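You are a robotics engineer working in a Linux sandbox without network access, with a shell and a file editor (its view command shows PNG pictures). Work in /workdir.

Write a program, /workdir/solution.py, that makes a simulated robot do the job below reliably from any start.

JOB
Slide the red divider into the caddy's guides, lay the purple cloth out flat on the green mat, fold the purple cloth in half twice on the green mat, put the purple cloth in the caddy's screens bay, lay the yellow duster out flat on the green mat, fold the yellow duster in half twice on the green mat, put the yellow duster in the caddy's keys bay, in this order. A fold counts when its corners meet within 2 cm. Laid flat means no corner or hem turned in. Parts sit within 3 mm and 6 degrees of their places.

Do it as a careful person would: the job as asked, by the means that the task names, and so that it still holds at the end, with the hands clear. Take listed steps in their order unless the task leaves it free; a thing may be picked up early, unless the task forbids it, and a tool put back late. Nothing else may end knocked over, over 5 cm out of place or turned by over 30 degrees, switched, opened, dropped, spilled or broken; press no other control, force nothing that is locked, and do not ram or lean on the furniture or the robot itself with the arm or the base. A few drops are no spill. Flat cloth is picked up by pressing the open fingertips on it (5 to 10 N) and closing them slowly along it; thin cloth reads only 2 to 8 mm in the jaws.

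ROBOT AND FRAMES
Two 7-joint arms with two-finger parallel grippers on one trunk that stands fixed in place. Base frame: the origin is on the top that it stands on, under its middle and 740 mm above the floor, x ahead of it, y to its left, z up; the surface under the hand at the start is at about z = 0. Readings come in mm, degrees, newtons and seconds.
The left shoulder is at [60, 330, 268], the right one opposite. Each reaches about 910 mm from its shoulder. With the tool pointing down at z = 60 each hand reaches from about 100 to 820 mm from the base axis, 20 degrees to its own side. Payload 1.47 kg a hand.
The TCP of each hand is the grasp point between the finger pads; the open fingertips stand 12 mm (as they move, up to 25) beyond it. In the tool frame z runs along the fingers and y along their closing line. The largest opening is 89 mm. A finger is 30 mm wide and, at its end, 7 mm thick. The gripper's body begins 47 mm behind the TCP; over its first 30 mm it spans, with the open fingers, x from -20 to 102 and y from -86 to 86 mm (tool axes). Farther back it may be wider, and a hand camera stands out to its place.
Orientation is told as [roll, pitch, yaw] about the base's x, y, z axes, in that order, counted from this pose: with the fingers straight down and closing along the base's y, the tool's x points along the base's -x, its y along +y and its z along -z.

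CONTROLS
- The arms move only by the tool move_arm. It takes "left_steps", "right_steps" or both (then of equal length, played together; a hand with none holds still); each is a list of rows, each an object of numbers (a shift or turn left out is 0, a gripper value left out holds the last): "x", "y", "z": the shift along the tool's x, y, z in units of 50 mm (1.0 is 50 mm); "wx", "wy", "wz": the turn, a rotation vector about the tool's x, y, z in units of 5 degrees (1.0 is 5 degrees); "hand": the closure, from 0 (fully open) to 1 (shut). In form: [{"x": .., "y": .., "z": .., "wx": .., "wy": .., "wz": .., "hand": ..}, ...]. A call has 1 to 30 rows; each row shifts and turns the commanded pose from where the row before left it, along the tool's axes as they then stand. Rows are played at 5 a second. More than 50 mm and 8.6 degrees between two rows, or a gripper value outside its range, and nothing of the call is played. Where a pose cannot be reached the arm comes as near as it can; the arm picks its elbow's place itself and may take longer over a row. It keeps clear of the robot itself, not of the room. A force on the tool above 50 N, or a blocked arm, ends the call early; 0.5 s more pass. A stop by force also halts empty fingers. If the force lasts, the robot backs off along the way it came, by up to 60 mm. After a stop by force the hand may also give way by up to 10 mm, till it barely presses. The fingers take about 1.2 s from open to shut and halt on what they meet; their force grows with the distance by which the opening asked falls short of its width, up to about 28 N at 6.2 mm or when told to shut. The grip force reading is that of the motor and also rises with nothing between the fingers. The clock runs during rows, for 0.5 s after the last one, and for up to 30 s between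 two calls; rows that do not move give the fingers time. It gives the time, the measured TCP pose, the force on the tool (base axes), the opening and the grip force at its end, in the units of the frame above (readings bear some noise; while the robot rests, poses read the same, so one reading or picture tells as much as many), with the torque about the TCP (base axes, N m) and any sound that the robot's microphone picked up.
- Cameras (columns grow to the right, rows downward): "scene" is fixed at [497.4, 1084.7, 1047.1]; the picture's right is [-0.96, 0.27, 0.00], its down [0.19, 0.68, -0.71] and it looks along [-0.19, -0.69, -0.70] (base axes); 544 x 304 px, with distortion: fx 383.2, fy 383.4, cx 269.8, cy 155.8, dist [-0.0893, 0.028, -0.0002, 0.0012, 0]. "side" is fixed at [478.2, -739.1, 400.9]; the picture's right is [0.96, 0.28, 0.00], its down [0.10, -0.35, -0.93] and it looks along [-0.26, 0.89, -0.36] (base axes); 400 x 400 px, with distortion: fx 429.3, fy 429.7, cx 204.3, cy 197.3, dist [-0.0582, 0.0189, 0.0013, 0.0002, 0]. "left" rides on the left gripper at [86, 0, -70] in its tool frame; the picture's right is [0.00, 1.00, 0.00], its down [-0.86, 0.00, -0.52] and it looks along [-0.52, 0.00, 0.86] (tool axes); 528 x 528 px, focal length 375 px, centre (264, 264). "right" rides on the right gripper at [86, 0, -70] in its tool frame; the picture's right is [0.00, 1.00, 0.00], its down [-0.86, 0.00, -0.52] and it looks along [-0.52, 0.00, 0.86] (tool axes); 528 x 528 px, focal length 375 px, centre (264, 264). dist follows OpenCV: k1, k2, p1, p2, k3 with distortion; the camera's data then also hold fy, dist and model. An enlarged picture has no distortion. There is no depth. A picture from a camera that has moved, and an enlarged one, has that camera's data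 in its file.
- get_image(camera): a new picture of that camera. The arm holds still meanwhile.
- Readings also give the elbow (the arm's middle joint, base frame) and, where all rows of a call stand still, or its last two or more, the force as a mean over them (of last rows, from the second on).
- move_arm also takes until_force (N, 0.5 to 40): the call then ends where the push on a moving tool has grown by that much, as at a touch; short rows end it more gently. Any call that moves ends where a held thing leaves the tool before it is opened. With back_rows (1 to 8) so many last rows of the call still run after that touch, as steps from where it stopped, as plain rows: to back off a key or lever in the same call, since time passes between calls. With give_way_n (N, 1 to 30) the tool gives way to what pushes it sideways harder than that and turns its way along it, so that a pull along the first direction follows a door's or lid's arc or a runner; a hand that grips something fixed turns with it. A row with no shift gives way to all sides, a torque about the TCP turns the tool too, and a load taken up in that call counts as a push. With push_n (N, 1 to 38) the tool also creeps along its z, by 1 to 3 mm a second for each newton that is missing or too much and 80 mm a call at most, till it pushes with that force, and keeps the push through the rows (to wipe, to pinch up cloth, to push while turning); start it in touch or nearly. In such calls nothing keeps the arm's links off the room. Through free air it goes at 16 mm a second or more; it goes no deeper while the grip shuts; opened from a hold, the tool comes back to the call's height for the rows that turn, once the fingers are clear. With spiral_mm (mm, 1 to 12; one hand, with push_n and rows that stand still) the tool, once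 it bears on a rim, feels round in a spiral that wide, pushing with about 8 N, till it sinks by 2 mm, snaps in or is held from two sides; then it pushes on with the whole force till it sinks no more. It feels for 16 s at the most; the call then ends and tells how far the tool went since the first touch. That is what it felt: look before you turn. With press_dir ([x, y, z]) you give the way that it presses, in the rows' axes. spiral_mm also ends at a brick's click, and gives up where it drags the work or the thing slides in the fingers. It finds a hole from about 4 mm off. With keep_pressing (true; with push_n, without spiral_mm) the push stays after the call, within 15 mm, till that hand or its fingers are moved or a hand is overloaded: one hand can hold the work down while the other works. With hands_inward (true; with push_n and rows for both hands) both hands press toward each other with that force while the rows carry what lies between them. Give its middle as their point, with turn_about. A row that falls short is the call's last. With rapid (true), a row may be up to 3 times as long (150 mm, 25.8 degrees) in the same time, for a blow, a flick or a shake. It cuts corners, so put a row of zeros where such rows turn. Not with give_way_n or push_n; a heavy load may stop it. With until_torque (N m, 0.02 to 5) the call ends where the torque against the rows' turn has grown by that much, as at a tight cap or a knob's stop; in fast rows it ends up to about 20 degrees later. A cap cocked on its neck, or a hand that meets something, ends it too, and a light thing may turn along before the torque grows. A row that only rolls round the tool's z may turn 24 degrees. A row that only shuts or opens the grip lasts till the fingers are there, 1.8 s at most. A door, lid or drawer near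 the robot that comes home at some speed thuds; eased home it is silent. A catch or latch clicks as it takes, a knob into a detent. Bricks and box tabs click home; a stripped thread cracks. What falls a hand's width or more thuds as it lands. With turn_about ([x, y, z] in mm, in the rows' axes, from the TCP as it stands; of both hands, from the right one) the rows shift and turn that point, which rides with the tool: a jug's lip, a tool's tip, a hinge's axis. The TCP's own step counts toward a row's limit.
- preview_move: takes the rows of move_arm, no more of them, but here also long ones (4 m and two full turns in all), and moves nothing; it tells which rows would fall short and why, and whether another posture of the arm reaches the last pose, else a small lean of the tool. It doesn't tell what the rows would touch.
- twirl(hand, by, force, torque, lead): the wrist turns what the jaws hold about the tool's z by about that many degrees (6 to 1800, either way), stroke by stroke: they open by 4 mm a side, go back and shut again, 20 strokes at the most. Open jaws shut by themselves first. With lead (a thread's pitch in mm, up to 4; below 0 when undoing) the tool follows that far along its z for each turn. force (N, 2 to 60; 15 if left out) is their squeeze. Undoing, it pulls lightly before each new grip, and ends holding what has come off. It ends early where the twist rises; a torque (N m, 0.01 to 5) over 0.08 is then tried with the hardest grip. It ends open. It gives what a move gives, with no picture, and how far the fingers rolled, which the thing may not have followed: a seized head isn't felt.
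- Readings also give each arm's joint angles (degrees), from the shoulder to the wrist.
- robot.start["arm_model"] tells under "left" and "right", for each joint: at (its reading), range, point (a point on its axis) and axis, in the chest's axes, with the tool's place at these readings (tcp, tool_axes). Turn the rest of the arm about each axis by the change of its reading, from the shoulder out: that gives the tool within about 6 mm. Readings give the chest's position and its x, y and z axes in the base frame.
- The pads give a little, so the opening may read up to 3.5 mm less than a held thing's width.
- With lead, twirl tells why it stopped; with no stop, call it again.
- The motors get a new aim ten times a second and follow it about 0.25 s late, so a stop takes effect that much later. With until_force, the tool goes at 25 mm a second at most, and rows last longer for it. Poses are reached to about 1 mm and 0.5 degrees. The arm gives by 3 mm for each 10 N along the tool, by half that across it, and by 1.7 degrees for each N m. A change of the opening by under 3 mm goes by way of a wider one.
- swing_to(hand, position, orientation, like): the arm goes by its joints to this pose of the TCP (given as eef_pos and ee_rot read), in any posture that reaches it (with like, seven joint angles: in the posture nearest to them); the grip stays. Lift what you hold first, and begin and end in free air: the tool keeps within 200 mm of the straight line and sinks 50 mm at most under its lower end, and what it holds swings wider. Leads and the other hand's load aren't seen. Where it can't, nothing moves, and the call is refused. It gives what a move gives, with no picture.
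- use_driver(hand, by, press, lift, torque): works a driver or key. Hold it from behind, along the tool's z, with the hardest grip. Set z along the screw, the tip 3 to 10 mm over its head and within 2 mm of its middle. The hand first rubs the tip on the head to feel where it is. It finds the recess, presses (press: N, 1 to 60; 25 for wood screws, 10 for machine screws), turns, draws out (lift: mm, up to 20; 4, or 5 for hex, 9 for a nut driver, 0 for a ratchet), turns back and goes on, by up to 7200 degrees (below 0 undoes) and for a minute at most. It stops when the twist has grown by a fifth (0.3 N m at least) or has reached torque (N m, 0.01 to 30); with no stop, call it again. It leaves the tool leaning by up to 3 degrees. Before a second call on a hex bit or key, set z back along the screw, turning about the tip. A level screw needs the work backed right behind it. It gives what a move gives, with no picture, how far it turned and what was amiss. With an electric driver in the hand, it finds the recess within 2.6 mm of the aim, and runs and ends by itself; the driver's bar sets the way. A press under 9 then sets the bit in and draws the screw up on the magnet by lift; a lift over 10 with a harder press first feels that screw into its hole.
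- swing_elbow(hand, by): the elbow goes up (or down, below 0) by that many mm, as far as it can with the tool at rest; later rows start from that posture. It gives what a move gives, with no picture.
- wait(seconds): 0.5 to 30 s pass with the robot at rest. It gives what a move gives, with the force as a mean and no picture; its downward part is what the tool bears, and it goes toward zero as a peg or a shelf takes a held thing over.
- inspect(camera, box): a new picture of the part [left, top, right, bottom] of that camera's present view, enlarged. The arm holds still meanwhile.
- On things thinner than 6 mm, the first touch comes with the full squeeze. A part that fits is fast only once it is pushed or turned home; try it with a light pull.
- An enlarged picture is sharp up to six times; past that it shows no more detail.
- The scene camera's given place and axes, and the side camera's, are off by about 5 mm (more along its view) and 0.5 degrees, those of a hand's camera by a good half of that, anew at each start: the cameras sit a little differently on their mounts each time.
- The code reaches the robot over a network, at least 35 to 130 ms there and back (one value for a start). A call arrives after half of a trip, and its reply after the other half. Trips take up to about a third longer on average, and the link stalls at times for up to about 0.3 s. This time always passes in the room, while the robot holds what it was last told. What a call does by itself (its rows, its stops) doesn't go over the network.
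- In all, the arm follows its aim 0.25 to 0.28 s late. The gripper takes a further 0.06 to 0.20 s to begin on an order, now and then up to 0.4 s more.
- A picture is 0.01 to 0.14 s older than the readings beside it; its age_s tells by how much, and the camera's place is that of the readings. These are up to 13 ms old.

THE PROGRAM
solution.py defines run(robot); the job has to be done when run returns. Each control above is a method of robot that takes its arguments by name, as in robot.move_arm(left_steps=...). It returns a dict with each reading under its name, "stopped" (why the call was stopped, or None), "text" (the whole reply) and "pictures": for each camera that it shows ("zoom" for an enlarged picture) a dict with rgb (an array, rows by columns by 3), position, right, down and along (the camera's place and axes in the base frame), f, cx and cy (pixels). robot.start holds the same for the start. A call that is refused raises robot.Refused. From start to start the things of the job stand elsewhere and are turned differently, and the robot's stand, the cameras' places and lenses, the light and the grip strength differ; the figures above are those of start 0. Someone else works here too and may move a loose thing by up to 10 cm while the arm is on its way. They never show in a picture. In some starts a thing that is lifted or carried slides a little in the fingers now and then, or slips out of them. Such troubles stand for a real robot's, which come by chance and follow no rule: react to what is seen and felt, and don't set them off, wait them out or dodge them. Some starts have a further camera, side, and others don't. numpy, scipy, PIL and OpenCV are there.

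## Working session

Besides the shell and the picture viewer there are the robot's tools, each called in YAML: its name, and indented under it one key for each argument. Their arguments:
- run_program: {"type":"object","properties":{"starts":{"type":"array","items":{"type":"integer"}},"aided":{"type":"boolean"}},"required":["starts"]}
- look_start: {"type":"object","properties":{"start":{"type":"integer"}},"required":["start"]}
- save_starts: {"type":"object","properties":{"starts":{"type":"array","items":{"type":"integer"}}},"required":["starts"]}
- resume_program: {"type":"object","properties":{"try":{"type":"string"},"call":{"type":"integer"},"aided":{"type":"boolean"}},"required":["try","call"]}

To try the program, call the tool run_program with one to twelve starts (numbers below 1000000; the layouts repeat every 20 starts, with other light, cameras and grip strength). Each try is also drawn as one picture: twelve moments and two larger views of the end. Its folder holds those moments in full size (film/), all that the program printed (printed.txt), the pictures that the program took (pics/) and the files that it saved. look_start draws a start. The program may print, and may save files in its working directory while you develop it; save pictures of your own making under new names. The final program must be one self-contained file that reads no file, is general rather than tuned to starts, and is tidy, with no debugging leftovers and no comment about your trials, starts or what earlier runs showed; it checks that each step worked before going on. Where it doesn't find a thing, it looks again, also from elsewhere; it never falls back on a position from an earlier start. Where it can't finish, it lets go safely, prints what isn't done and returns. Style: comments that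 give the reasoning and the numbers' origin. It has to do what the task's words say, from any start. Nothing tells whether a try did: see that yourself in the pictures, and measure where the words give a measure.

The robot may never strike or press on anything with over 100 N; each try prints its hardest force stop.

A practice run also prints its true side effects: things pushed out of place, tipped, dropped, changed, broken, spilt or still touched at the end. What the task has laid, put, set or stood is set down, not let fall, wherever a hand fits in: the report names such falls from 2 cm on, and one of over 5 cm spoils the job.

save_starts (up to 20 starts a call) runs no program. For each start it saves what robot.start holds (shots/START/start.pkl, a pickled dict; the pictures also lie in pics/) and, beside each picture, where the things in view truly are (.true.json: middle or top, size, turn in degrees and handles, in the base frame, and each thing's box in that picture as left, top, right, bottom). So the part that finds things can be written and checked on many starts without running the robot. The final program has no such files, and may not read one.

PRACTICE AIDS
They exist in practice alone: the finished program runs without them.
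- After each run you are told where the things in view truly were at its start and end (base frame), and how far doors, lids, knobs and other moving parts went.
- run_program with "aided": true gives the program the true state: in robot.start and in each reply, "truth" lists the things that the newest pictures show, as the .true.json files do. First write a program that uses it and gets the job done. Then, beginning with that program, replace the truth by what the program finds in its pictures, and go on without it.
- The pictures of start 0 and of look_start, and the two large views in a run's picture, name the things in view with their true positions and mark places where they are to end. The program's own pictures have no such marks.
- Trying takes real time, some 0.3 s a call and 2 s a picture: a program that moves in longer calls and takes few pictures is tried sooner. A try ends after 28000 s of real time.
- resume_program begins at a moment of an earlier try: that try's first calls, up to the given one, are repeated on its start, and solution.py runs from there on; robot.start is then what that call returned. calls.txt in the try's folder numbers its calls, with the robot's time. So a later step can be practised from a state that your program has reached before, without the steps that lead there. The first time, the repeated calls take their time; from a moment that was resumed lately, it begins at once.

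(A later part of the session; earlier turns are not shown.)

View /workdir/tmp/m.png

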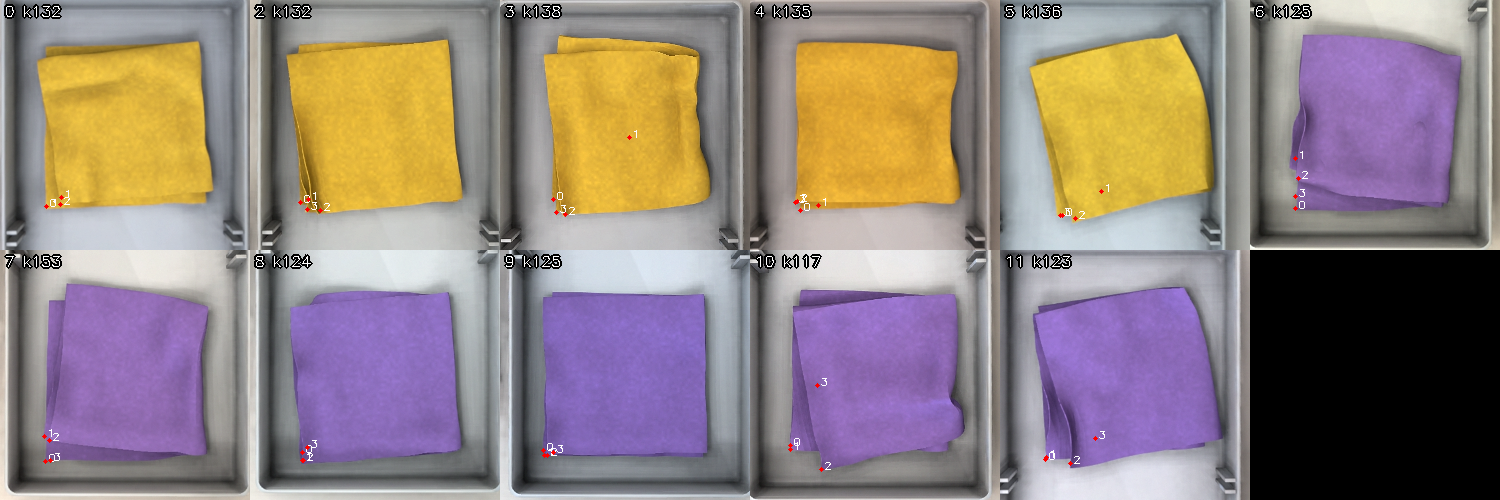

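```bash
cd /workdir; wc -l src/*; cat src/p6*
```

```text
  112 src/p0.py
  139 src/p1.py
  148 src/p2.py
   84 src/p3.py
  133 src/p4.py
  260 src/p5.py
  569 src/p6.py
   17 src/p7.py
 1462 total
# ------------------------------------------------------------------- a cloth

OPT = dict(pn=5, pd=50, pin=45, pal=72, gap1=33, n1=8, dd=25, dgap=41, dn=8, turnr=0, lean=35.0, bite=28.0, heap=26.0, bite1=26.0, bite2=35.0, bite4=21.0, share4=0.42, inset0=12, turn=105, lay1=15, slide=1.3, tilt=2.0, force=10, force2=10, iron_tilt=1.5, iron_n=5, irons=(0.25, 0.06, 0.44), flap=27, past=10, inset1=22, taut=1, flip=0, smfirst=1, grip2=48, lead=4, lead4=12, irons2=(0.5, 0.12, 0.88), lean2=35, arc=(0.37, 0.24, 0), arc2=(0.46, 0.34, 0), tries=7, again=1, peek=1)  # DEV


def fingertips(xy, z, yaw, lean=UPRIGHT, gap=None, rows=1):
    """The waypoint that puts the fingertips, not the TCP, at a place."""
    return Way(at(xy, z) - tool_axes(yaw, lean)[:, 2] * FINGERTIP, yaw, lean, gap, None, rows)


def jaws_along(direction, near):
    """The yaw, near another, at which the fingers close along a direction."""
    return nearest(heading(direction) + 90, near, 180)


def clearance(grips):
    """The room between the two hands; grips maps each to (spot, yaw).  Seen from above, a hand
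    lies within 55 mm of its axis, its two knuckles and a point toward its camera."""
    cores = [spot + np.array([[0, 0], [0, 31], [0, -31], [-72, 0]]) @ [toward(yaw), toward(yaw + 90)]
             for spot, yaw in grips.values()]
    return cKDTree(cores[0]).query(cores[1])[0].min() - 2 * 55


def within_travel(hand, spot, yaw):
    return np.clip(yaw, easy_yaw(hand, spot) - 166, easy_yaw(hand, spot) + 166)


class Cloth:
    """Spreads, folds and stows one cloth."""

    INSET = 22  # from a corner to the middle of a finger, which is 30 mm wide
    # Laying hanging cloth down: (distance before the end, height) as shares of its
    # length.  The hands run ahead of the slack, so the cloth is always drawn straight.
    LAYING = ((1.12, 1.04), (0.92, 0.84), (0.68, 0.65), (0.4, 0.39), (0.16, 0.13), (0.0, 0.0))
    # Drawing the packet over the rim: (distance past the bay's middle, height) of the fingertips.
    STOWING = ((-112, 130), (-60, 95), (-20, 60), (18, 42), (46, 14))

    def __init__(self, bench, colour, name):
        self.bench, self.arms, self.eyes = bench, bench.arms, bench.eyes
        self.colour, self.name = colour, name
        self.ahead, self.left = bench.mat.axes
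        self.home = bench.mat.middle + 31 * self.ahead - 24 * self.left
        self.apart = {hand: heading(self.ahead) - 180 + 90 * SIDE[hand] for hand in HANDS}  # yaws with the cameras outward
        self.last_seen = None

    # Seeing

    def shape_in(self, picture, layers=1):
        z = MAT_TOP + 1 + CLOTH_LAYER * layers
        blobs = picture.blobs(self.colour, z, 4000)
        return Shape(picture, blobs[0], z) if blobs else None

    def find(self, spot, layers=1):
        """The cloth's shape from straight above, wherever it lies."""
        def from_above(spot):
            hand = self.bench.hand_for(spot)
            self.eyes.go_to(hand, at(spot, 430), nearest(self.bench.mat.angle, easy_yaw(hand, spot), 90))
            return self.shape_in(self.eyes.snap(hand, at(spot, 0), 440 if layers < 4 else 260), layers)

        for place in self.bench.sightings(self.colour, 4000, spot):
            for _ in range(3):
                shape = from_above(place)
                if shape is None:
                    break
                if shape.whole and length(shape.middle - place) < 80:
                    tlog(self.colour)  # DEV
                    log("SHAPE k%03d cover" % CALLS[0], shape.cover, "corners", shape.corners.round().astype(int).tolist(), "sides", shape.sides(), "missing", shape.missing(), "crooked", shape.crooked())  # DEV
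                    self.last_seen = shape.middle
                    return shape
                place = shape.middle
        raise Unfinished(f"the {self.name} is not to be seen")

    def peek(self, mark, hand="left"):  # DEV
        if OPT["peek"]: self.eyes.snap(hand); tlog(self.colour); log("AT", mark, "k%03d" % CALLS[0])  # DEV

    # Working with the fingertips

    def approach(self, hand, spot, yaw, lean, gap):
        """The way to a spot on the table, ending just over it."""
        height = max(self.arms.place(hand)[2] - FINGERTIP, 75)
        return [Way(z=height + FINGERTIP), fingertips(spot, min(height, 110), yaw, lean, gap),
                fingertips(spot, 18, yaw, lean, gap, 3)]

    def stroke(self, strokes, forces, lead=0.0):
        """Press the fingertips on the cloth and take their gap through some stages, each with its
        force.  strokes maps a hand to (pin, outward, yaw, tilt, gaps): the inner finger stays at
        pin and holds the cloth, the outer one moves.  tilt lowers the outer finger by that angle."""
        arms = self.arms
        paths = {hand: self.approach(hand, pin + out * gaps[0] / 2, yaw, out * tilt, gaps[0])
                 for hand, (pin, out, yaw, tilt, gaps) in strokes.items()}
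        if not (arms.go(paths, rest=1) or arms.go({hand: path[-1] for hand, path in paths.items()}, rest=1)):
            return False
        arms.go({hand: fingertips(pin + out * gaps[0] / 2, 7, yaw, out * tilt, rows=3)
                 for hand, (pin, out, yaw, tilt, gaps) in strokes.items()})
        for stage, force in enumerate(forces):
            paths = {}
            for hand, (_, out, _, _, gaps) in strokes.items():
                first, last = gaps[stage:stage + 2]
                start = arms.place(hand)[:2] - out * lead * (stage == 0)
                # Steps of under 3 mm would make the fingers open first.
                paths[hand] = [Way(rows=1 if stage else 6)] + [
                    Way(start + out * (gap - first) / 2, gap=gap)
                    for gap in np.linspace(first, last, int(abs(last - first) / 4) + 1)[1:]]
            arms.go(paths, push_n=force)
        return True

    def holds(self, *hands):
        """One layer reads 1.2 mm or more, empty jaws 0.5 mm or less, the caddy's wall over 12."""
        return all(0.7 < self.arms.gap(hand) < 12 for hand in hands)

    def clamp(self, grips, bite, force, lead=0.0):
        """Pinch up hems; grips maps a hand to (edge, yaw).  The outer finger, lowered by 2 degrees, rides
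        on the mat and pushes the edge, with all its layers, into a loop between the pads.  An edge with
        no way inward stands for a ridge in the topmost layer, on which both fingers close alike."""
        arms = self.arms
        if not self.stroke({hand: (edge.place + edge.inward * bite, -edge.inward, yaw, 2, (bite + 8, bite / 2, 0))
                            for hand, (edge, yaw) in grips.items()}, (force, 6), lead):
            return False
        arms.go({hand: Way(arms.place(hand) + at(2 * edge.inward, 12), gap=0) for hand, (edge, _) in grips.items()}, step=7, rest=1)
        log("TAKE", bite, {h: arms.gap(h) for h in grips})  # DEV
        return True

    def take(self, grips, bite, force):
        """Clamp a single layer, again where the jaws stay empty or cloth that lies crosswise props them open."""
        for depth, thickest in ((bite, 6), (bite + 8, 6), (bite + 3, 12)):
            if not self.clamp(grips, depth, force):
                break
            grips = {hand: grip for hand, grip in grips.items() if not self.holds(hand) or self.arms.gap(hand) > thickest}
            if not grips:
                return True
            self.let_go(*grips)
        return False

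    def let_go(self, *hands):
        """Open a little and draw the fingers off along their own length."""
        arms = self.arms
        paths = {}
        for hand in hands:
            back = arms.place(hand) - 45 * tool_axes(arms.yaw(hand), arms.aim[hand][4:])[:, 2]
            paths[hand] = [Way(gap=arms.gap(hand) + 12), Way(back, rows=3), Way(z=max(back[2], 110))]
        arms.go(paths)

    def slide(self, moves, force, gap=60, turn=0.0):
        """Press both fingertips on the topmost layer and move it; moves maps a hand to (spot, shift, yaw)."""
        if self.stroke({hand: (spot, np.zeros(2), yaw, 0, [gap]) for hand, (spot, _, yaw) in moves.items()}, []):
            self.arms.go({hand: [Way(rows=8), Way(spot + shift, yaw + turn)] for hand, (spot, shift, yaw) in moves.items()},
                         step=3, push_n=force)
        self.rise(*moves)

    def rise(self, *hands):
        """Lift hands off the cloth.  The robot may take that for the loss of a thing and stop, so it is told twice."""
        if not self.arms.go({hand: Way(z=100) for hand in hands}):
            self.arms.go({hand: Way(z=100) for hand in hands})

    def iron(self, grips, reach=57):
        """Stroke the cloth outward to where its edge is to be, so that what has curled over lies flat again."""
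        log("IRON")  # DEV
        self.stroke({hand: (edge.place + edge.inward * reach, -edge.inward, yaw, -OPT["iron_tilt"], (4, reach))
                     for hand, (edge, yaw) in grips.items()}, [OPT["iron_n"]])
        self.rise(*grips)

    # Spreading

    def lay(self, ends, yaws, way, drop, lean=0.0, step=30):
        """Lay hanging cloth down along a direction, so that the fingertips come to these ends."""
        self.lower({hand: [fingertips(spot, MAT_TOP + 9 + drop * z, within_travel(hand, spot, yaws[hand]),
                                      self.ahead * np.interp(e, (0, 0.92), (lean, 12 * max(0, way @ self.ahead))))
                           for e, z in self.LAYING for spot in [end - drop * e * way]] for hand, end in ends.items()}, step)
        return self.holds(*ends)

    def stretch(self, over, across, yaws):
        """Lift the cloth with both hands over a spot and pull it taut along a direction.  Returns their distance."""
        arms = self.arms
        places = [arms.place(hand)[:2] for hand in HANDS]
        middle, slack = np.mean(places, 0), length(places[0] - places[1]) - 3
        swing = nearest(heading(places[0] - places[1]) - heading(across), 0)
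        arms.go({hand: [Way(at(middle + (over - middle) * f + SIDE[hand] * slack / 2 * toward(heading(across) + swing * (1 - f)),
                               100 + 220 * min(1, 1.5 * f)), np.interp(f, (0, 1), (arms.yaw(hand), yaws[hand])), UPRIGHT)
                        for f in np.linspace(0, 1, 5)] for hand in HANDS}, step=40, rest=1)
        return self.tauten()

    def tauten(self):
        """Move the hands apart until the cloth between them pulls.  Returns their distance, less the overrun."""
        arms = self.arms
        middle = (arms.place("left") + arms.place("right")) / 2
        if self.holds(*HANDS):
            arms.go({hand: Way(middle + 170 * unit(arms.place(hand) - middle)) for hand in HANDS}, step=3, until_force=2)
        log("SPAN", length(arms.place("left") - arms.place("right")) - 5, arms.gap("left"), arms.gap("right"))  # DEV
        return min(length(arms.place("left") - arms.place("right")) - 5, 310)

    def draw_out(self, hand, yaw):
        """Let the cloth hang free from one hand and draw it across the mat, to the near left."""
        way = toward(heading(self.left) + 35)
        end = self.home + 45 * self.left + 150 * way
        start = end - 380 * way
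        self.arms.go({hand: [Way(z=100), Way(at((self.arms.place(hand)[:2] + self.home) / 2, 380)),
                             Way(at(start, 420), within_travel(hand, start, yaw), UPRIGHT)]}, step=35, rest=4)
        return self.holds(hand) and self.lay({hand: end}, {hand: yaw}, 1.1 * way, 310)

    def ridge_grip(self, hand, shape, tip, liking=None):
        """The grip (place, yaw) that pinches a ridge along the line that halves a tip, or None."""
        inward = unit(sum(unit(shape.point(tip + way * 30) - shape.point(tip + way * 4)) for way in (1, -1)))
        place = shape.point(tip) + OPT["dd"] * inward
        yaw = nearest(heading(inward), liking or easy_yaw(hand, place))
        if liking and abs(yaw - liking) > 110:
            yaw = nearest(yaw, liking, 180)
        yaw = within_travel(hand, place, yaw)
        hands = {hand: (place, yaw), None: (self.arms.place(OTHER[hand])[:2], self.arms.yaw(OTHER[hand]))}
        if clearance(hands) > 15 and self.bench.free(place) and self.bench.reaches(hand, place):
            return Edge(place, np.zeros(2)), yaw

    def corner_grip(self, hand, shape, tip, inset, liking=None):
        """The grip (hem, yaw) at a tip, or None.  The camera is to stand off beyond the tip:
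        then the hem runs toward the other hand without a twist when the cloth is stretched."""
        grips = []
        for way in (1, -1):
            hem = shape.hem(tip, way, inset)
            straight = wanted = nearest(heading(hem.inward) - 90 * way, liking or easy_yaw(hand, hem.place))
            if liking and abs(wanted - liking) > 110:
                wanted = nearest(wanted, liking, 180)
            yaw = within_travel(hand, hem.place, wanted)
            hands = {hand: (hem.place + 30 * hem.inward, yaw), None: (self.arms.place(OTHER[hand])[:2], self.arms.yaw(OTHER[hand]))}
            if clearance(hands) > 15 and self.bench.free(hem.place) and self.bench.reaches(hand, hem.place):
                cost = (abs(straight - liking) / 3 if liking else 15 * way) + abs(yaw - wanted) - min(shape.straight(tip, way), 48)
                grips.append((cost, hem, yaw))
        return min(grips, key=lambda grip: grip[0])[1:] if grips else None

    def trailing(self, way):
        """The shape of the cloth that the left hand holds, and the two tips that lie farthest that way."""
        shape = self.shape_in(self.eyes.look("right", at(self.home + 70 * unit(self.ahead - self.left), 400)))
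        tlog(self.colour); log("SHAPE k%03d" % CALLS[0])  # DEV
        return shape, sorted(shape.tips() if shape else [], key=lambda tip: -shape.point(tip) @ way)[:2]

    def take_trailing(self, way, ridge):
        shape, tips = self.trailing(way)
        for tip in tips:
            liking = nearest(heading(self.arms.place("left")[:2] - shape.point(tip)), self.apart["right"])
            grip = self.ridge_grip("right", shape, tip, liking) if ridge else self.corner_grip("right", shape, tip, OPT["inset0"], liking)
            log("TRAIL", grip)  # DEV
            if grip:
                return self.take({"right": grip}, *((OPT["dgap"] - 8, OPT["dn"]) if ridge else (OPT["bite1"], OPT["force"])))
        return False

    def part_layers(self):
        """Slide the upper layer back from the farthest tip, so that the lower one can be taken alone.
        It is turned about the left hand, since a hem that is pushed lengthwise puckers."""
        shape, tips = self.trailing(self.ahead)
        for tip in tips[:1]:
            log("NOTE part")  # DEV
            along = unit(self.arms.place("left")[:2] - shape.point(tip))
            spot = shape.point(tip) + OPT["pal"] * along + OPT["pin"] * perp(along)
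            self.slide({"right": (spot, OPT["pd"] * perp(along), jaws_along(along, self.apart["right"]))}, OPT["pn"])
< truncated lines 263-325 >
...alse
        span = self.stretch(self.home, self.left, yaws)
        far = self.home + CLOTH_SIDE / 2 * self.ahead
        if self.lay({hand: far - OPT["flap"] * self.ahead + (aside + SIDE[hand] * span / 2) * self.left
                     for hand in HANDS}, yaws, self.ahead, CLOTH_SIDE - 20, OPT["lean"]):
            self.let_go(*HANDS)
            self.iron_hem(Edge(far, -self.ahead))
        return True

    def iron_hem(self, middle):
        """Iron a whole hem with both hands; a part that is left standing would pull the rest up again."""
        for first in OPT["irons"]:
            self.iron({hand: (middle._replace(place=middle.place + perp(middle.inward) * CLOTH_SIDE * (share - 0.5)),
                              jaws_along(middle.inward, self.apart[hand])) for hand, share in zip(HANDS, (first, first + 0.5))})

    def lacking(self, shape):
        """Places on the full square, each with how far the cloth stays short of it; the worst come first."""
        square = Rect.around(shape.outline)
        corners = square._replace(size=np.maximum(square.size - 4, CLOTH_SIDE - 4)).corners
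        edges = [Edge(a + (b - a) * share, unit(perp(b - a))) for a, b in zip(corners, np.roll(corners, -1, 0))
                 for share in np.linspace(0.06, 0.94, 7)]
        lacks = [length(shape.point(shape.index(edge.place)) - edge.place) for edge in edges]
        log("LACKS", np.array(lacks).round())  # DEV
        return sorted(zip(lacks, edges), key=lambda pair: -pair[0])

    def smooth(self, shape):
        """Iron the hems where they lack most.  Ironing where it is not needed only makes wrinkles."""
        places = self.lacking(shape)[:3]
        for lack, edge in places:
            if lack > max(5, 0.45 * places[0][0]):
                hand = self.bench.hand_for(edge.place + 20 * edge.inward)
                self.iron({hand: (edge, jaws_along(edge.inward, easy_yaw(hand, edge.place)))})

    def tug(self, shape, direction):
        """Slide the cloth a little by its leading hem.  That draws out wrinkles, and the trailing hem if it is turned under."""
        log("NOTE tug")  # DEV
        edge = shape.side_edge(shape.side_toward(direction))
        hand = self.bench.hand_for(edge.place - 12 * edge.inward - 20 * self.ahead)
        self.slide({hand: (edge.place + 20 * edge.inward, -32 * edge.inward, jaws_along(perp(edge.inward), easy_yaw(hand, edge.place)))}, 7)

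    def lower(self, paths, step=30):
        """Follow paths that end on the table.  If the cloth leaves one hand, which stops
        the move, the other still sets it down."""
        if not self.arms.go(paths, step=step):
            self.arms.go({hand: path[-1] for hand, path in paths.items()}, step=5, until_force=8)

    def flat(self, shape, tolerance):
        return shape.sides().min() > CLOTH_SIDE - 4 - tolerance and max(*shape.missing(), *shape.crooked()) < tolerance

    def spread(self, spot):
        """Lay the cloth out flat on the mat.  A measure that has not helped gives way to a more thorough one."""
        smoothed = laid = unfurled = 0
        for attempt in range(OPT["tries"]):
            shape = self.find(spot)
            spot = self.home
            if self.flat(shape, min(4 + 2 * smoothed, 8) + attempt / 6):
                if self.bench.mat.outside(shape.outline).max() < 0:
                    log("FLAT")  # DEV
                    return shape
                self.tug(shape, self.bench.mat.middle - shape.middle)
            elif shape.cover > 0.88 and smoothed < 4:
                if smoothed % 2:
                    self.smooth(shape)
                else:
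                    self.tug(shape, self.lacking(shape)[0][1].inward if smoothed else -self.ahead)
                smoothed += 1
            elif shape.cover > 0.55 and laid < 4 and self.lay_by_side(shape):
                smoothed, laid = 1, laid + 1
            else:
                self.unfurl(shape, unfurled // 2)
                smoothed, laid, unfurled = 0, 0, unfurled + 1
            self.let_go(*HANDS)
        raise Unfinished(f"the {self.name} does not lie flat")

    # Folding

    def arc(self, start, end, yaws, leans, shares, heights):
        """Waypoints of a fold.  The arc stays inside the half circle round the crease, so that
        the half that is carried hangs slack and does not pull at the half that lies."""
        return [fingertips(start + (end - start) * f, MAT_TOP + 8 + 3 * f + length(end - start) * np.interp(abs(f - 0.5), (0, 0.25, 0.5), heights),
                           np.interp(f, (0, 1), yaws), leans[f > 0.5] * abs(2 * f - 1)) for f in shares]

    def first_fold(self, shape):
        """Both hands pinch up the middle line until the halves hang together, and lay them
        down ahead.  No hem is touched, so none curls.  Returns the strip, or None."""
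        grips = {}
        for hand in HANDS:
            side = shape.side_edge(shape.side_toward(SIDE[hand] * self.left))
            # 1 mm is added since the far hem, which was held, looks a little short.
            spot = shape.crossings(side.place + OPT["inset1"] * side.inward, perp(side.inward)).mean(0) + self.ahead
            spot = spot + OPT.get("inject", {}).get(hand, 0) * self.ahead  # DEV
            grips[hand] = (Edge(spot, np.zeros(2)), jaws_along(perp(side.inward), self.apart[hand]))
        end = self.bench.mat.middle + 108 * self.ahead - 22 * self.left
        log("GRIP1", *[g[0].place for g in grips.values()])  # DEV
        if self.take(grips, OPT["gap1"] - 8, OPT["n1"]):
            self.peek("A")  # DEV
            self.arms.go({hand: Way(z=CLOTH_SIDE / 2 + FINGERTIP + 20) for hand in HANDS}, step=15, rest=1)
            self.peek("B")  # DEV
            span = self.tauten()
            ends = {hand: end + SIDE[hand] * span / 2 * self.left for hand in HANDS}
            # The halves would shift on each other if they met the mat while they swing.
            self.arms.go({hand: Way(ends[hand] - 155 * self.ahead, self.apart[hand]) for hand in HANDS}, step=10, rest=8)
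            self.peek("C")  # DEV
            self.lay(ends, self.apart, 1.3 * self.ahead, CLOTH_SIDE / 2 - 20, OPT["lean"], OPT["lay1"])
            self.peek("D")  # DEV
        self.let_go(*HANDS)
        return self.even_out(end - 45 * self.ahead)

    def even_out(self, spot):
        """Slide the strip's upper layer until its hem lies on the lower one's.  Returns the strip, or None."""
        before = dict.fromkeys(HANDS, 0)
        for tolerance in (13, 14, 16, 18):
            strip = self.find(spot, 2)
            log("FOLD1")  # DEV
            if not 0.44 < strip.cover < 0.66:
                return None
            crease = strip.side_edge(strip.side_toward(self.ahead))
            down, along = crease.inward, perp(crease.inward)
            middle = strip.crossings(crease.place + 74 * down, along).mean(0)
            spots, over = {hand: middle - SIDE[hand] * 94 * along for hand in HANDS}, {}
            for hand in HANDS:
                # The longer layer has half of the misfit in excess; a ledge tells that it is the lower one.
                hem, fold = strip.crossings(spots[hand], down)
                misfit, ledge = max(2 * length(hem - fold) - CLOTH_SIDE, 0), strip.ledge(Edge(hem, -down))
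                over[hand] = -ledge if ledge > 9 else misfit
                if before[hand] > 0 and over[hand] > before[hand] + 10:
                    over[hand] = -misfit
            log("NOTE over", *np.round(list(over.values())))  # DEV
            if max(map(abs, over.values())) < tolerance:
                log("NOTE miss%.0f,%.0f" % (strip.missing().max(), strip.crooked().max()))  # DEV
                return strip if max(*strip.missing(), *strip.crooked()) < 16 else None
            twist = (over["right"] - over["left"]) / length(spots["left"] - spots["right"])
            self.slide({hand: (spots[hand] + over[hand] / 2 * down, 74 * twist * along - over[hand] * down, jaws_along(down, self.apart[hand]))
                        for hand in HANDS}, 4.5, turn=np.degrees(twist))
            before = over
        return None

    def second_fold(self, strip):
        """The left hand carries the strip's right end over to its left end.  Two hands have no room
        there; it holds near the middle, and the cloth is stiff enough for the corners to follow.
        Returns the packet, or None."""
        arms, hand, bite = self.arms, "left", OPT["bite2"]
        for share in (0.38, 0.48, 0.3, 0.42):
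            self.bench.park("right")
            end = strip.side_toward(-self.left)
            hem, goal = strip.side_edge(end, share), strip.side_edge(end + 2, 1 - share)
            yaw = jaws_along(hem.inward, easy_yaw(hand, strip.middle))
            # Both layers read 2 to 6 mm; jaws that are propped open wider hold the upper one alone.
            if self.clamp({hand: (hem, yaw)}, bite, 10, OPT["lead"]) and 1.7 < arms.gap(hand) < 6.5:
                if not OPT.pop("reject2", 0):  # DEV
                    break
            self.let_go(hand)
            self.iron({hand: (hem, yaw)}, bite + 30)
            strip = self.even_out(strip.middle)
            if not strip:
                return None
        else:
            return None
        self.lower({hand: self.arc(arms.place(hand)[:2], goal.place + goal.inward * (bite + 8),
                                   (yaw, jaws_along(goal.inward, yaw)), (np.zeros(2), -goal.inward * OPT["lean2"]), (0.25, 0.5, 0.75, 1), OPT["arc2"])}, 18)
        held = self.holds(hand)
        # It is set down short of its goal.  The end lacks twice what the new crease lies off the strip's middle.
        seen = held and self.shape_in(self.eyes.look("right", at(strip.middle, 360)), 4)
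        if seen:
            beyond, aside = ((seen.outline - strip.corners.mean(0)) @ np.array([goal.inward, perp(goal.inward)]).T).T
            crease = beyond[(np.abs(aside) < 50) & (np.abs(beyond) < 30)]
            lack = 2 * np.median(crease) + OPT["past"] if len(crease) else 0
            tlog(self.colour); log("NOTE lack%.0f" % lack)  # DEV
            arms.go({hand: Way(arms.place(hand)[:2] - max(lack, 0) * goal.inward)}, step=4, rest=1)
            self.bench.park("right")
        self.let_go(hand)
        if held:
            for share in OPT["irons2"]:
                self.iron({hand: (strip.side_edge(end + 2, share), yaw)}, bite + 21)
        packet = self.find(strip.middle + CLOTH_SIDE / 4 * self.left, 4)
        log("FOLD2"); log("NOTE m%.0f" % packet.misfit())  # DEV
        return packet

    def shake_out(self):
        """Undo the folds: pinch up the topmost layer alone, near its free corner, and draw the cloth out by it."""
        self.bench.park(*HANDS)
        shape = self.find(self.last_seen)
        if shape.cover < 0.7:
            corner = shape.outline[np.argmax(shape.outline @ (self.left - self.ahead))]
            inward = unit(shape.point(shape.index(corner) + np.array([-50, 50])).mean(0) - corner)
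            spot = corner + 34 * inward
            if not self.bench.free(spot):
                spot = self.bench.free_spot(shape).place
            hand = self.bench.hand_for(spot)
            log("NOTE shake")  # DEV
            if self.take({hand: (Edge(spot, np.zeros(2)), jaws_along(perp(inward), easy_yaw(hand, spot)))}, 27, 8):
                self.arms.go({hand: Way(z=220)}, step=20)
                self.draw_out(hand, self.apart[hand])
            self.let_go(hand)

    # Stowing

    def stow(self, packet, end):
        """Take the packet by its thick fold, where no layer can fall open, and draw it over the rim
        into the bay at that end of the caddy, which makes all its layers trail the same way.
        Returns the packet if it lies in the bay."""
        arms, bench, hand, share = self.arms, self.bench, "right", OPT["share4"]
        # Bending the fold upright draws the top layer back, so the fingers first lead it forward by as much.
        for bite, lead in ((OPT["bite4"], OPT["lead4"]), (25, 4), (23, 2), (28, 2)):
            bench.park("left")
            edge = packet.side_edge(packet.side_toward(-self.left), share)
            # From the outer end of the caddy the camera has the divider in view.
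            yaw = nearest(jaws_along(edge.inward, heading(-end * bench.caddy.axes[0])), easy_yaw(hand, packet.middle))
            # All four layers read 2.8 mm or more; the outer two alone, 2.1 or less.
            if self.clamp({hand: (edge, yaw)}, bite, 10, lead) and 2.4 < arms.gap(hand) < 7.5:
                if not OPT.pop("reject4", 0):  # DEV
                    break
            self.let_go(hand)
            packet = self.find(packet.middle, 4)
            log("FOLD2"); log("NOTE m%.0f" % packet.misfit())  # DEV
        else:
            return None
        start = arms.place(hand)[:2]
        arms.go({hand: [fingertips(start + edge.inward * s, z, yaw) for s, z in ((10, 50), (35, 95), (40, 170))]}, step=20)
        for _ in range(3):
            bay = bench.bay(end)
            way = toward(nearest(bay.angle + 90, heading(-edge.inward), 180))
            yaw = jaws_along(way, yaw)
            arms.go({hand: fingertips(bay.middle - way * 115, 170, yaw)}, step=30, rest=2)
            if not bench.track_caddy():
                self.lower({hand: [fingertips(self.home + way * s, z, yaw) for s, z in self.STOWING]}, 12)
                self.let_go(hand)
                raise Unfinished("the caddy is not to be seen")
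            tlog(self.colour); log("HANG")  # DEV
            if length(bench.bay(end).corners - bay.corners) < 16:
                break
        bay = bench.bay(end)
        if self.holds(hand):
            middle = bay.middle + (share - 0.5) * CLOTH_SIDE / 2 * perp(way)
            self.lower({hand: [fingertips(middle + way * s, z, yaw) for s, z in self.STOWING]}, 12)
        self.let_go(hand)
        packet = self.find(bay.middle, 4)
        log("STOWED", bay.outside(packet.outline).max()); log("NOTE m%.0f out%.0f" % (packet.misfit(), bay.outside(packet.outline).max()))  # DEV
        return packet if bay.outside(packet.outline).max() < 0 else None

    def put_away(self, end):
        """Spread, fold and stow the cloth; whatever goes wrong, it is spread anew.  Since each
        round leaves creases, less is asked of the later ones."""
        spot = self.bench.glimpse(self.colour, 4000, self.home)
        for tolerance in (19, 22, 25, 30)[:OPT["again"]]:
            strip = self.first_fold(self.spread(spot))
            packet = strip and self.second_fold(strip)
            if packet and packet.misfit() < tolerance and not OPT.pop("rejectF", 0):
                packet = self.stow(packet, end)
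                if packet and packet.misfit() < tolerance + 3 and not OPT.pop("rejectS", 0):
                    return
            log("AGAIN")  # DEV
            self.shake_out()
            spot = self.home
        raise Unfinished(f"the {self.name} does not stay folded")
```

```bash
cd /workdir; cat src/p0* src/p1* src/p7*
```

```text
"""Fit the divider into the caddy, then spread, fold and stow both cloths.

Everything is found with the two hand cameras, which are first calibrated on
the edges of the mat.  Each step is checked by touch or by sight and is done
again if it has not worked.  Lengths are in mm, angles in degrees, forces in N.
"""
import contextlib
import itertools
from collections import namedtuple

import cv2
import numpy as np
from scipy.ndimage import gaussian_filter1d, maximum_filter1d
from scipy.optimize import least_squares
from scipy.spatial import cKDTree
from scipy.spatial.transform import Rotation

# The robot, from its description.
HANDS = ("left", "right")
OTHER = {"left": "right", "right": "left"}
SIDE = {"left": 1.0, "right": -1.0}
SHOULDER = {hand: np.array([60.0, 330.0 * SIDE[hand]]) for hand in HANDS}
TOOL_DOWN = np.diag([-1.0, 1.0, -1.0])
CAMERA_IN_TOOL = np.array([86.0, 0.0, -70.0])
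WIDE_OPEN = 89.0
FINGERTIP = 25.0  # beyond the TCP, with the fingers less than half open
NEAREST_REACH = 198.0  # nearer to the shoulder, an upright hand meets its own arm

# The things of the job, measured in hand camera pictures.
MAT_TOP = 2.0
CADDY_SIZE = np.array([360.0, 180.0])
CADDY_FLOOR, CADDY_RIM, GUIDE_TOP = 4.0, 45.0, 43.0
GUIDE_SPAN = 164.5  # between the middles of the two pairs of ribs
# The divider as two boxes (middle, size) about the middle of its lower edge.
DIVIDER_PLATE = np.array([[0, 0, 20.0], [171.0, 3.5, 40.0]])
DIVIDER_TAB = np.array([[0, 0, 49.0], [59.0, 11.5, 16.0]])
STAND_SIZE = np.array([120.0, 44.0])
CLOTH_SIDE = 252.0
CLOTH_LAYER = 1.5


class Unfinished(Exception):
    """A step cannot be completed; the message says why."""


# ------------------------------------------------------------------ geometry

def length(v):
    return float(np.linalg.norm(v))


def unit(v):
    return np.asarray(v, float) / (length(v) + 1e-12)


def heading(v):
    return float(np.degrees(np.arctan2(v[1], v[0])))


def toward(angle):
    return np.array([np.cos(np.radians(angle)), np.sin(np.radians(angle))])


def perp(v):
    return np.array([-v[1], v[0]])


def at(xy, z):
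    return np.array([xy[0], xy[1], z], float)


def nearest(angle, to, period=360.0):
    """The equivalent of an angle that lies nearest to another one."""
    return to + (angle - to + period / 2) % period - period / 2


def turned(vector):
    """The matrix of a rotation vector."""
    return Rotation.from_rotvec(vector, degrees=True).as_matrix()


def area(outline):
    return cv2.contourArea(outline.astype(np.float32))


class Rect(namedtuple("Rect", "middle angle size")):
    """A rectangle on the table; size[0] runs along angle."""

    @classmethod
    def around(cls, points):
        middle, size, angle = cv2.minAreaRect(np.asarray(points, np.float32))
        if size[0] < size[1]:
            size, angle = size[::-1], angle + 90
        return cls(np.array(middle), angle, np.array(size))

    @property
    def axes(self):
        return np.array([toward(self.angle), toward(self.angle + 90)])

    @property
    def corners(self):
        return self.middle + np.array([[1, 1], [-1, 1], [-1, -1], [1, -1]]) * self.size / 2 @ self.axes

    def outside(self, points):
        """How far points lie outside the rectangle (negative: inside)."""
        return (np.abs((points - self.middle) @ self.axes.T) - self.size / 2).max(-1)


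# The table in front of the robot, as far as the hands reach; things beyond it are not the job's.
WORKPLACE = Rect(np.array([370.0, 60.0]), 0.0, np.array([620.0, 1280.0]))


# ---------------------------------------------------------------------- arms

# A waypoint of one hand; what is left out stays as it was.  lean is the way
# (x, y) that the wrist stands off the TCP, with the angle as its length.
Way = namedtuple("Way", "place yaw lean gap z rows", defaults=(None,) * 5 + (1,))
UPRIGHT = (0.0, 0.0)


def tool_axes(yaw, lean):
    return turned([-lean[1], lean[0], 0]) @ turned([0, 0, yaw]) @ TOOL_DOWN


def yaw_and_lean(axes):
    up = -axes[:, 2]
    lean = unit(up[:2]) * np.degrees(np.arccos(np.clip(up[2], -1, 1)))
    return heading(-(turned([lean[1], -lean[0], 0]) @ axes)[:, 0]), lean


def easy_yaw(hand, place):
    """The yaw at which the wrist is in the middle of its 350 degrees of travel."""
    return heading(np.asarray(place)[:2] - SHOULDER[hand]) - 180


class Arms:
    """Moves the hands through waypoints given in the base frame."""

    def __init__(self, robot):
        self.robot = robot
        self.reply = robot.start
        self.aim = {hand: self.measured(hand) for hand in HANDS}

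    def frame(self, hand):
        """The measured place and axes of the tool."""
        turn = Rotation.from_euler("xyz", self.reply[hand + "_ee_rot"], degrees=True)
        return np.array(self.reply[hand + "_eef_pos"], float), turn.as_matrix() @ TOOL_DOWN

    def measured(self, hand):
        place, axes = self.frame(hand)
        yaw, lean = yaw_and_lean(axes)
        return np.array([*place, nearest(yaw, easy_yaw(hand, place)), *lean])

    def place(self, hand):
        return self.aim[hand][:3].copy()

    def yaw(self, hand):
        return self.aim[hand][3]

    def gap(self, hand):
        return self.reply[hand + "_opening"]

    def force(self, hand):
        return np.array(self.reply[hand + "_contact_force"])

    def rows(self, paths, step, turn):
        """Cut the hands' paths into rows of at most that step and turn."""
        paths = {hand: [path] if isinstance(path, Way) else path for hand, path in paths.items()}
        now = {hand: self.aim[hand].copy() for hand in paths}
        rows = {hand: [] for hand in paths}
        for ways in itertools.zip_longest(*paths.values(), fillvalue=Way()):
            goals, count = [], 1
            for hand, way in zip(paths, ways):
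                goal = now[hand].copy()
                for first, value in ((0, way.place), (2, way.z), (3, way.yaw), (4, way.lean)):
                    if value is not None:
                        goal[first:first + np.size(value)] = value
                change = goal - now[hand]
                count = int(np.ceil(max(count, way.rows, length(change[:3]) / step, length(change[3:]) / turn)))
                goals.append(goal)
            for hand, way, goal in zip(paths, ways, goals):
                poses = np.linspace(now[hand], goal, count + 1)
                for a, b in zip(poses, poses[1:]):
                    axes = tool_axes(a[3], a[4:])
                    shift = axes.T @ (b - a)[:3]
                    spin = Rotation.from_matrix(axes.T @ tool_axes(b[3], b[4:])).as_rotvec(degrees=True)
                    row = dict(zip(("x", "y", "z", "wx", "wy", "wz"), map(float, [*shift / 50, *spin / 5])))
                    if way.gap is not None:
                        row["hand"] = float(np.clip(1 - way.gap / WIDE_OPEN, 0, 1))
                    rows[hand].append(row)
                now[hand] = goal
        return rows, now

    def can(self, paths):
        """Whether the arms reach all these waypoints."""
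        rows, _ = self.rows(paths, 400, 60)
        try:
            reply = self.robot.preview_move(**{hand + "_steps": r[:30] for hand, r in rows.items()})
        except self.robot.Refused:
            return False
        if "fall short" in reply["text"]: log("   preview", len(next(iter(rows.values()))), reply["text"][:250].replace("\n", " | "))  # DEV
        return "fall short" not in reply["text"]

    def go(self, paths, step=45.0, turn=8.0, rest=0, **options):
        """Follow the paths, then stand for rest rows.  False if they were cut short."""
        rows, goals = self.rows(paths, step, turn)
        rows = {hand: r + [{"x": 0.0}] * rest for hand, r in rows.items()}
        for first in range(0, max(map(len, rows.values())), 30):
            steps = {hand + "_steps": r[first:first + 30] for hand, r in rows.items()}
            self.reply = self.robot.move_arm(**steps, **options)
            log_move(self, steps, goals, options)  # DEV
            if self.reply["stopped"]:
                break
        arrived = not self.reply["stopped"]
        for hand, goal in goals.items():
            # Rows go on from the last aim, unless the arm did not get there.
            seen = self.measured(hand)
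            if "push_n" in options:
                goal[2] = seen[2]
            lack = length(seen[:3] - goal[:3]) - 0.3 * length(self.force(hand))  # it gives 3 mm for 10 N
            if self.reply["stopped"] or lack > 8:
                goal, arrived = seen, False
            elif rest and lack > 1.5:
                goal[:3] = seen[:3]
            self.aim[hand] = goal
        return arrived

    def travel(self, hand, path):
        """Go to a pose in free air.  An arm whose posture bars the way is swung back to that of the start."""
        if self.go({hand: path}, rest=2) or self.go({hand: path[-1]}, rest=2):
            return
        goal = self.rows({hand: path[-1]}, 45, 8)[1][hand]
        if length(goal[:3] - self.place(hand)) > 30:
            turn = Rotation.from_matrix(tool_axes(goal[3], goal[4:]) @ TOOL_DOWN).as_euler("xyz", degrees=True)
            log("NOTE swing")  # DEV
            with contextlib.suppress(self.robot.Refused):
                self.reply = self.robot.swing_to(hand=hand, position=goal[:3].tolist(), orientation=turn.tolist(),
                                                 like=[float(a) for a in self.robot.start[hand + "_joint angles"]])
            self.aim[hand] = self.measured(hand)

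    def settle(self, hand, spot, yaw):
        """Stand a hand upright over a spot more exactly than one move does (1 mm, 0.5
        degrees), by adding to its aim what it is seen to lack."""
        for _ in range(3):
            seen = self.measured(hand)
            if length(seen[:2] - spot) < 0.45 and length(seen[3:] - (yaw, 0, 0)) < 0.3:
                return
            self.aim[hand] = seen
            self.go({hand: Way(spot, yaw, UPRIGHT)}, step=10, rest=1)



# -------------------------------------------------------------------- the job

def run(robot):
    bench = Bench(robot)
    steps = [("find the green mat", bench.find_mat),
             ("slide the red divider into the guides", lambda: Divider(bench).fit()),
             ("spread, fold and stow the purple cloth", lambda: Cloth(bench, "purple", "purple cloth").put_away(-1)),
             ("spread, fold and stow the yellow duster", lambda: Cloth(bench, "yellow", "yellow duster").put_away(1))]
    try:
        while steps:
            steps[0][1]()
            log("DONE", steps[0][0])  # DEV
            del steps[0]
    except (Unfinished, robot.Refused) as reason:
        print(f"Not done: {'; '.join(name for name, _ in steps)} ({reason})")
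    bench.park(*HANDS)
```

```bash
cd /workdir; sed -n 228,305p src/p6.py
```

```text
    def trailing(self, way):
        """The shape of the cloth that the left hand holds, and the two tips that lie farthest that way."""
        shape = self.shape_in(self.eyes.look("right", at(self.home + 70 * unit(self.ahead - self.left), 400)))
        tlog(self.colour); log("SHAPE k%03d" % CALLS[0])  # DEV
        return shape, sorted(shape.tips() if shape else [], key=lambda tip: -shape.point(tip) @ way)[:2]

    def take_trailing(self, way, ridge):
        shape, tips = self.trailing(way)
        for tip in tips:
            liking = nearest(heading(self.arms.place("left")[:2] - shape.point(tip)), self.apart["right"])
            grip = self.ridge_grip("right", shape, tip, liking) if ridge else self.corner_grip("right", shape, tip, OPT["inset0"], liking)
            log("TRAIL", grip)  # DEV
            if grip:
                return self.take({"right": grip}, *((OPT["dgap"] - 8, OPT["dn"]) if ridge else (OPT["bite1"], OPT["force"])))
        return False

    def part_layers(self):
        """Slide the upper layer back from the farthest tip, so that the lower one can be taken alone.
        It is turned about the left hand, since a hem that is pushed lengthwise puckers."""
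        shape, tips = self.trailing(self.ahead)
        for tip in tips[:1]:
            log("NOTE part")  # DEV
            along = unit(self.arms.place("left")[:2] - shape.point(tip))
            spot = shape.point(tip) + OPT["pal"] * along + OPT["pin"] * perp(along)
            self.slide({"right": (spot, OPT["pd"] * perp(along), jaws_along(along, self.apart["right"]))}, OPT["pn"])

    def unfurl(self, shape, skip):
        """Open the cloth.  When it is drawn along by one corner, the opposite one trails last; drawn
        by these two, a third one does.  Held by the first and the third, it hangs open."""
        hand = self.bench.hand_for(shape.middle)
        tips = sorted(shape.tips(), key=shape.cornerlike, reverse=True)
        grips = [grip for tip in tips for grip in [self.corner_grip(hand, shape, tip, OPT["inset0"])] if grip]
        if grips:
            hem, yaw = grips[skip % len(grips)]
        else:
            hem = self.bench.free_spot(shape)
            yaw = jaws_along(hem.inward, easy_yaw(hand, hem.place))
        log("DRAG", hem, yaw)  # DEV
        if not (self.take({hand: (hem, yaw)}, OPT["heap"], OPT["force"]) and self.draw_out(hand, self.apart[hand])
                and hand == "left" and self.take_trailing(0.5 * self.ahead - self.left, ridge=True)):
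            return
        span = self.stretch(self.home + 40 * self.ahead, self.left, self.apart)
        if span > CLOTH_SIDE:
            end = self.home - 60 * self.ahead + 22 * self.left
            if not self.lay({h: end + SIDE[h] * span / 2 * self.left for h in HANDS}, self.apart, -OPT["slide"] * self.ahead, 185):
                return
            self.let_go("right")
            self.part_layers()
            if not self.take_trailing(self.ahead, ridge=False):
                return
            span = self.stretch(self.home, self.left, self.apart)
        # The left hand holds the upper layer's hem; turning it outward, as far as there is room, swings that layer open.
        yaws = {hand: self.apart[hand] - SIDE[hand] * np.interp(span, (150, 195), (0, turn)) for hand, turn in zip(HANDS, (OPT["turn"], OPT["turnr"]))}
        span = self.stretch(self.home, self.left, yaws)
        end = self.home + 100 * self.ahead
        self.lay({h: end + SIDE[h] * span / 2 * self.left for h in HANDS}, yaws, self.ahead, 235)

    def side_plans(self, shape):
        """Grips of both hands at the ends of a bare side, their yaws once it runs across and how
        far they are off its middle; the best come first."""
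        plans = []
        for (flaw, first, last), inward in itertools.product(shape.bare_sides(), (None, *HANDS)):
            ends = {"left": (first, 1), "right": (last, -1)}
            normal = unit(perp(shape.point(last) - shape.point(first)))
            swing = nearest(heading(normal) - heading(self.ahead), 0)
            insets = {hand: next((inset for inset in range(self.INSET, 60, 6) if self.bench.reaches(hand, shape.hem(*end, inset).place + 10 * normal)), 60)
                      for hand, end in ends.items()}
            # The cameras are best turned away from each other, but the wrists' travel may forbid it.
            yaws = {hand: yaw - 180 * SIDE[hand] * (hand == inward) for hand, yaw in self.apart.items()}
            grips = {hand: (Edge(shape.hem(*end, insets[hand]).place, normal), yaws[hand] + swing) for hand, end in ends.items()}
            if (abs(swing) < 105 and clearance({hand: (hem.place, yaw) for hand, (hem, yaw) in grips.items()}) > 14
                    and all(yaw == within_travel(hand, hem.place, yaw) and self.bench.free(hem.place) for hand, (hem, yaw) in grips.items())):
                cost = flaw + abs(swing + 20) / 8 + 4 * bool(inward) + sum(insets.values()) / 2
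                plans.append((cost, grips, yaws, (insets["right"] - insets["left"]) / 2))
        return [plan[1:] for plan in sorted(plans, key=lambda plan: plan[0])[:5]]

    def lay_by_side(self, shape):
        """Lift the cloth by a side, so that it hangs open, and lay it on the mat the other way up.
```

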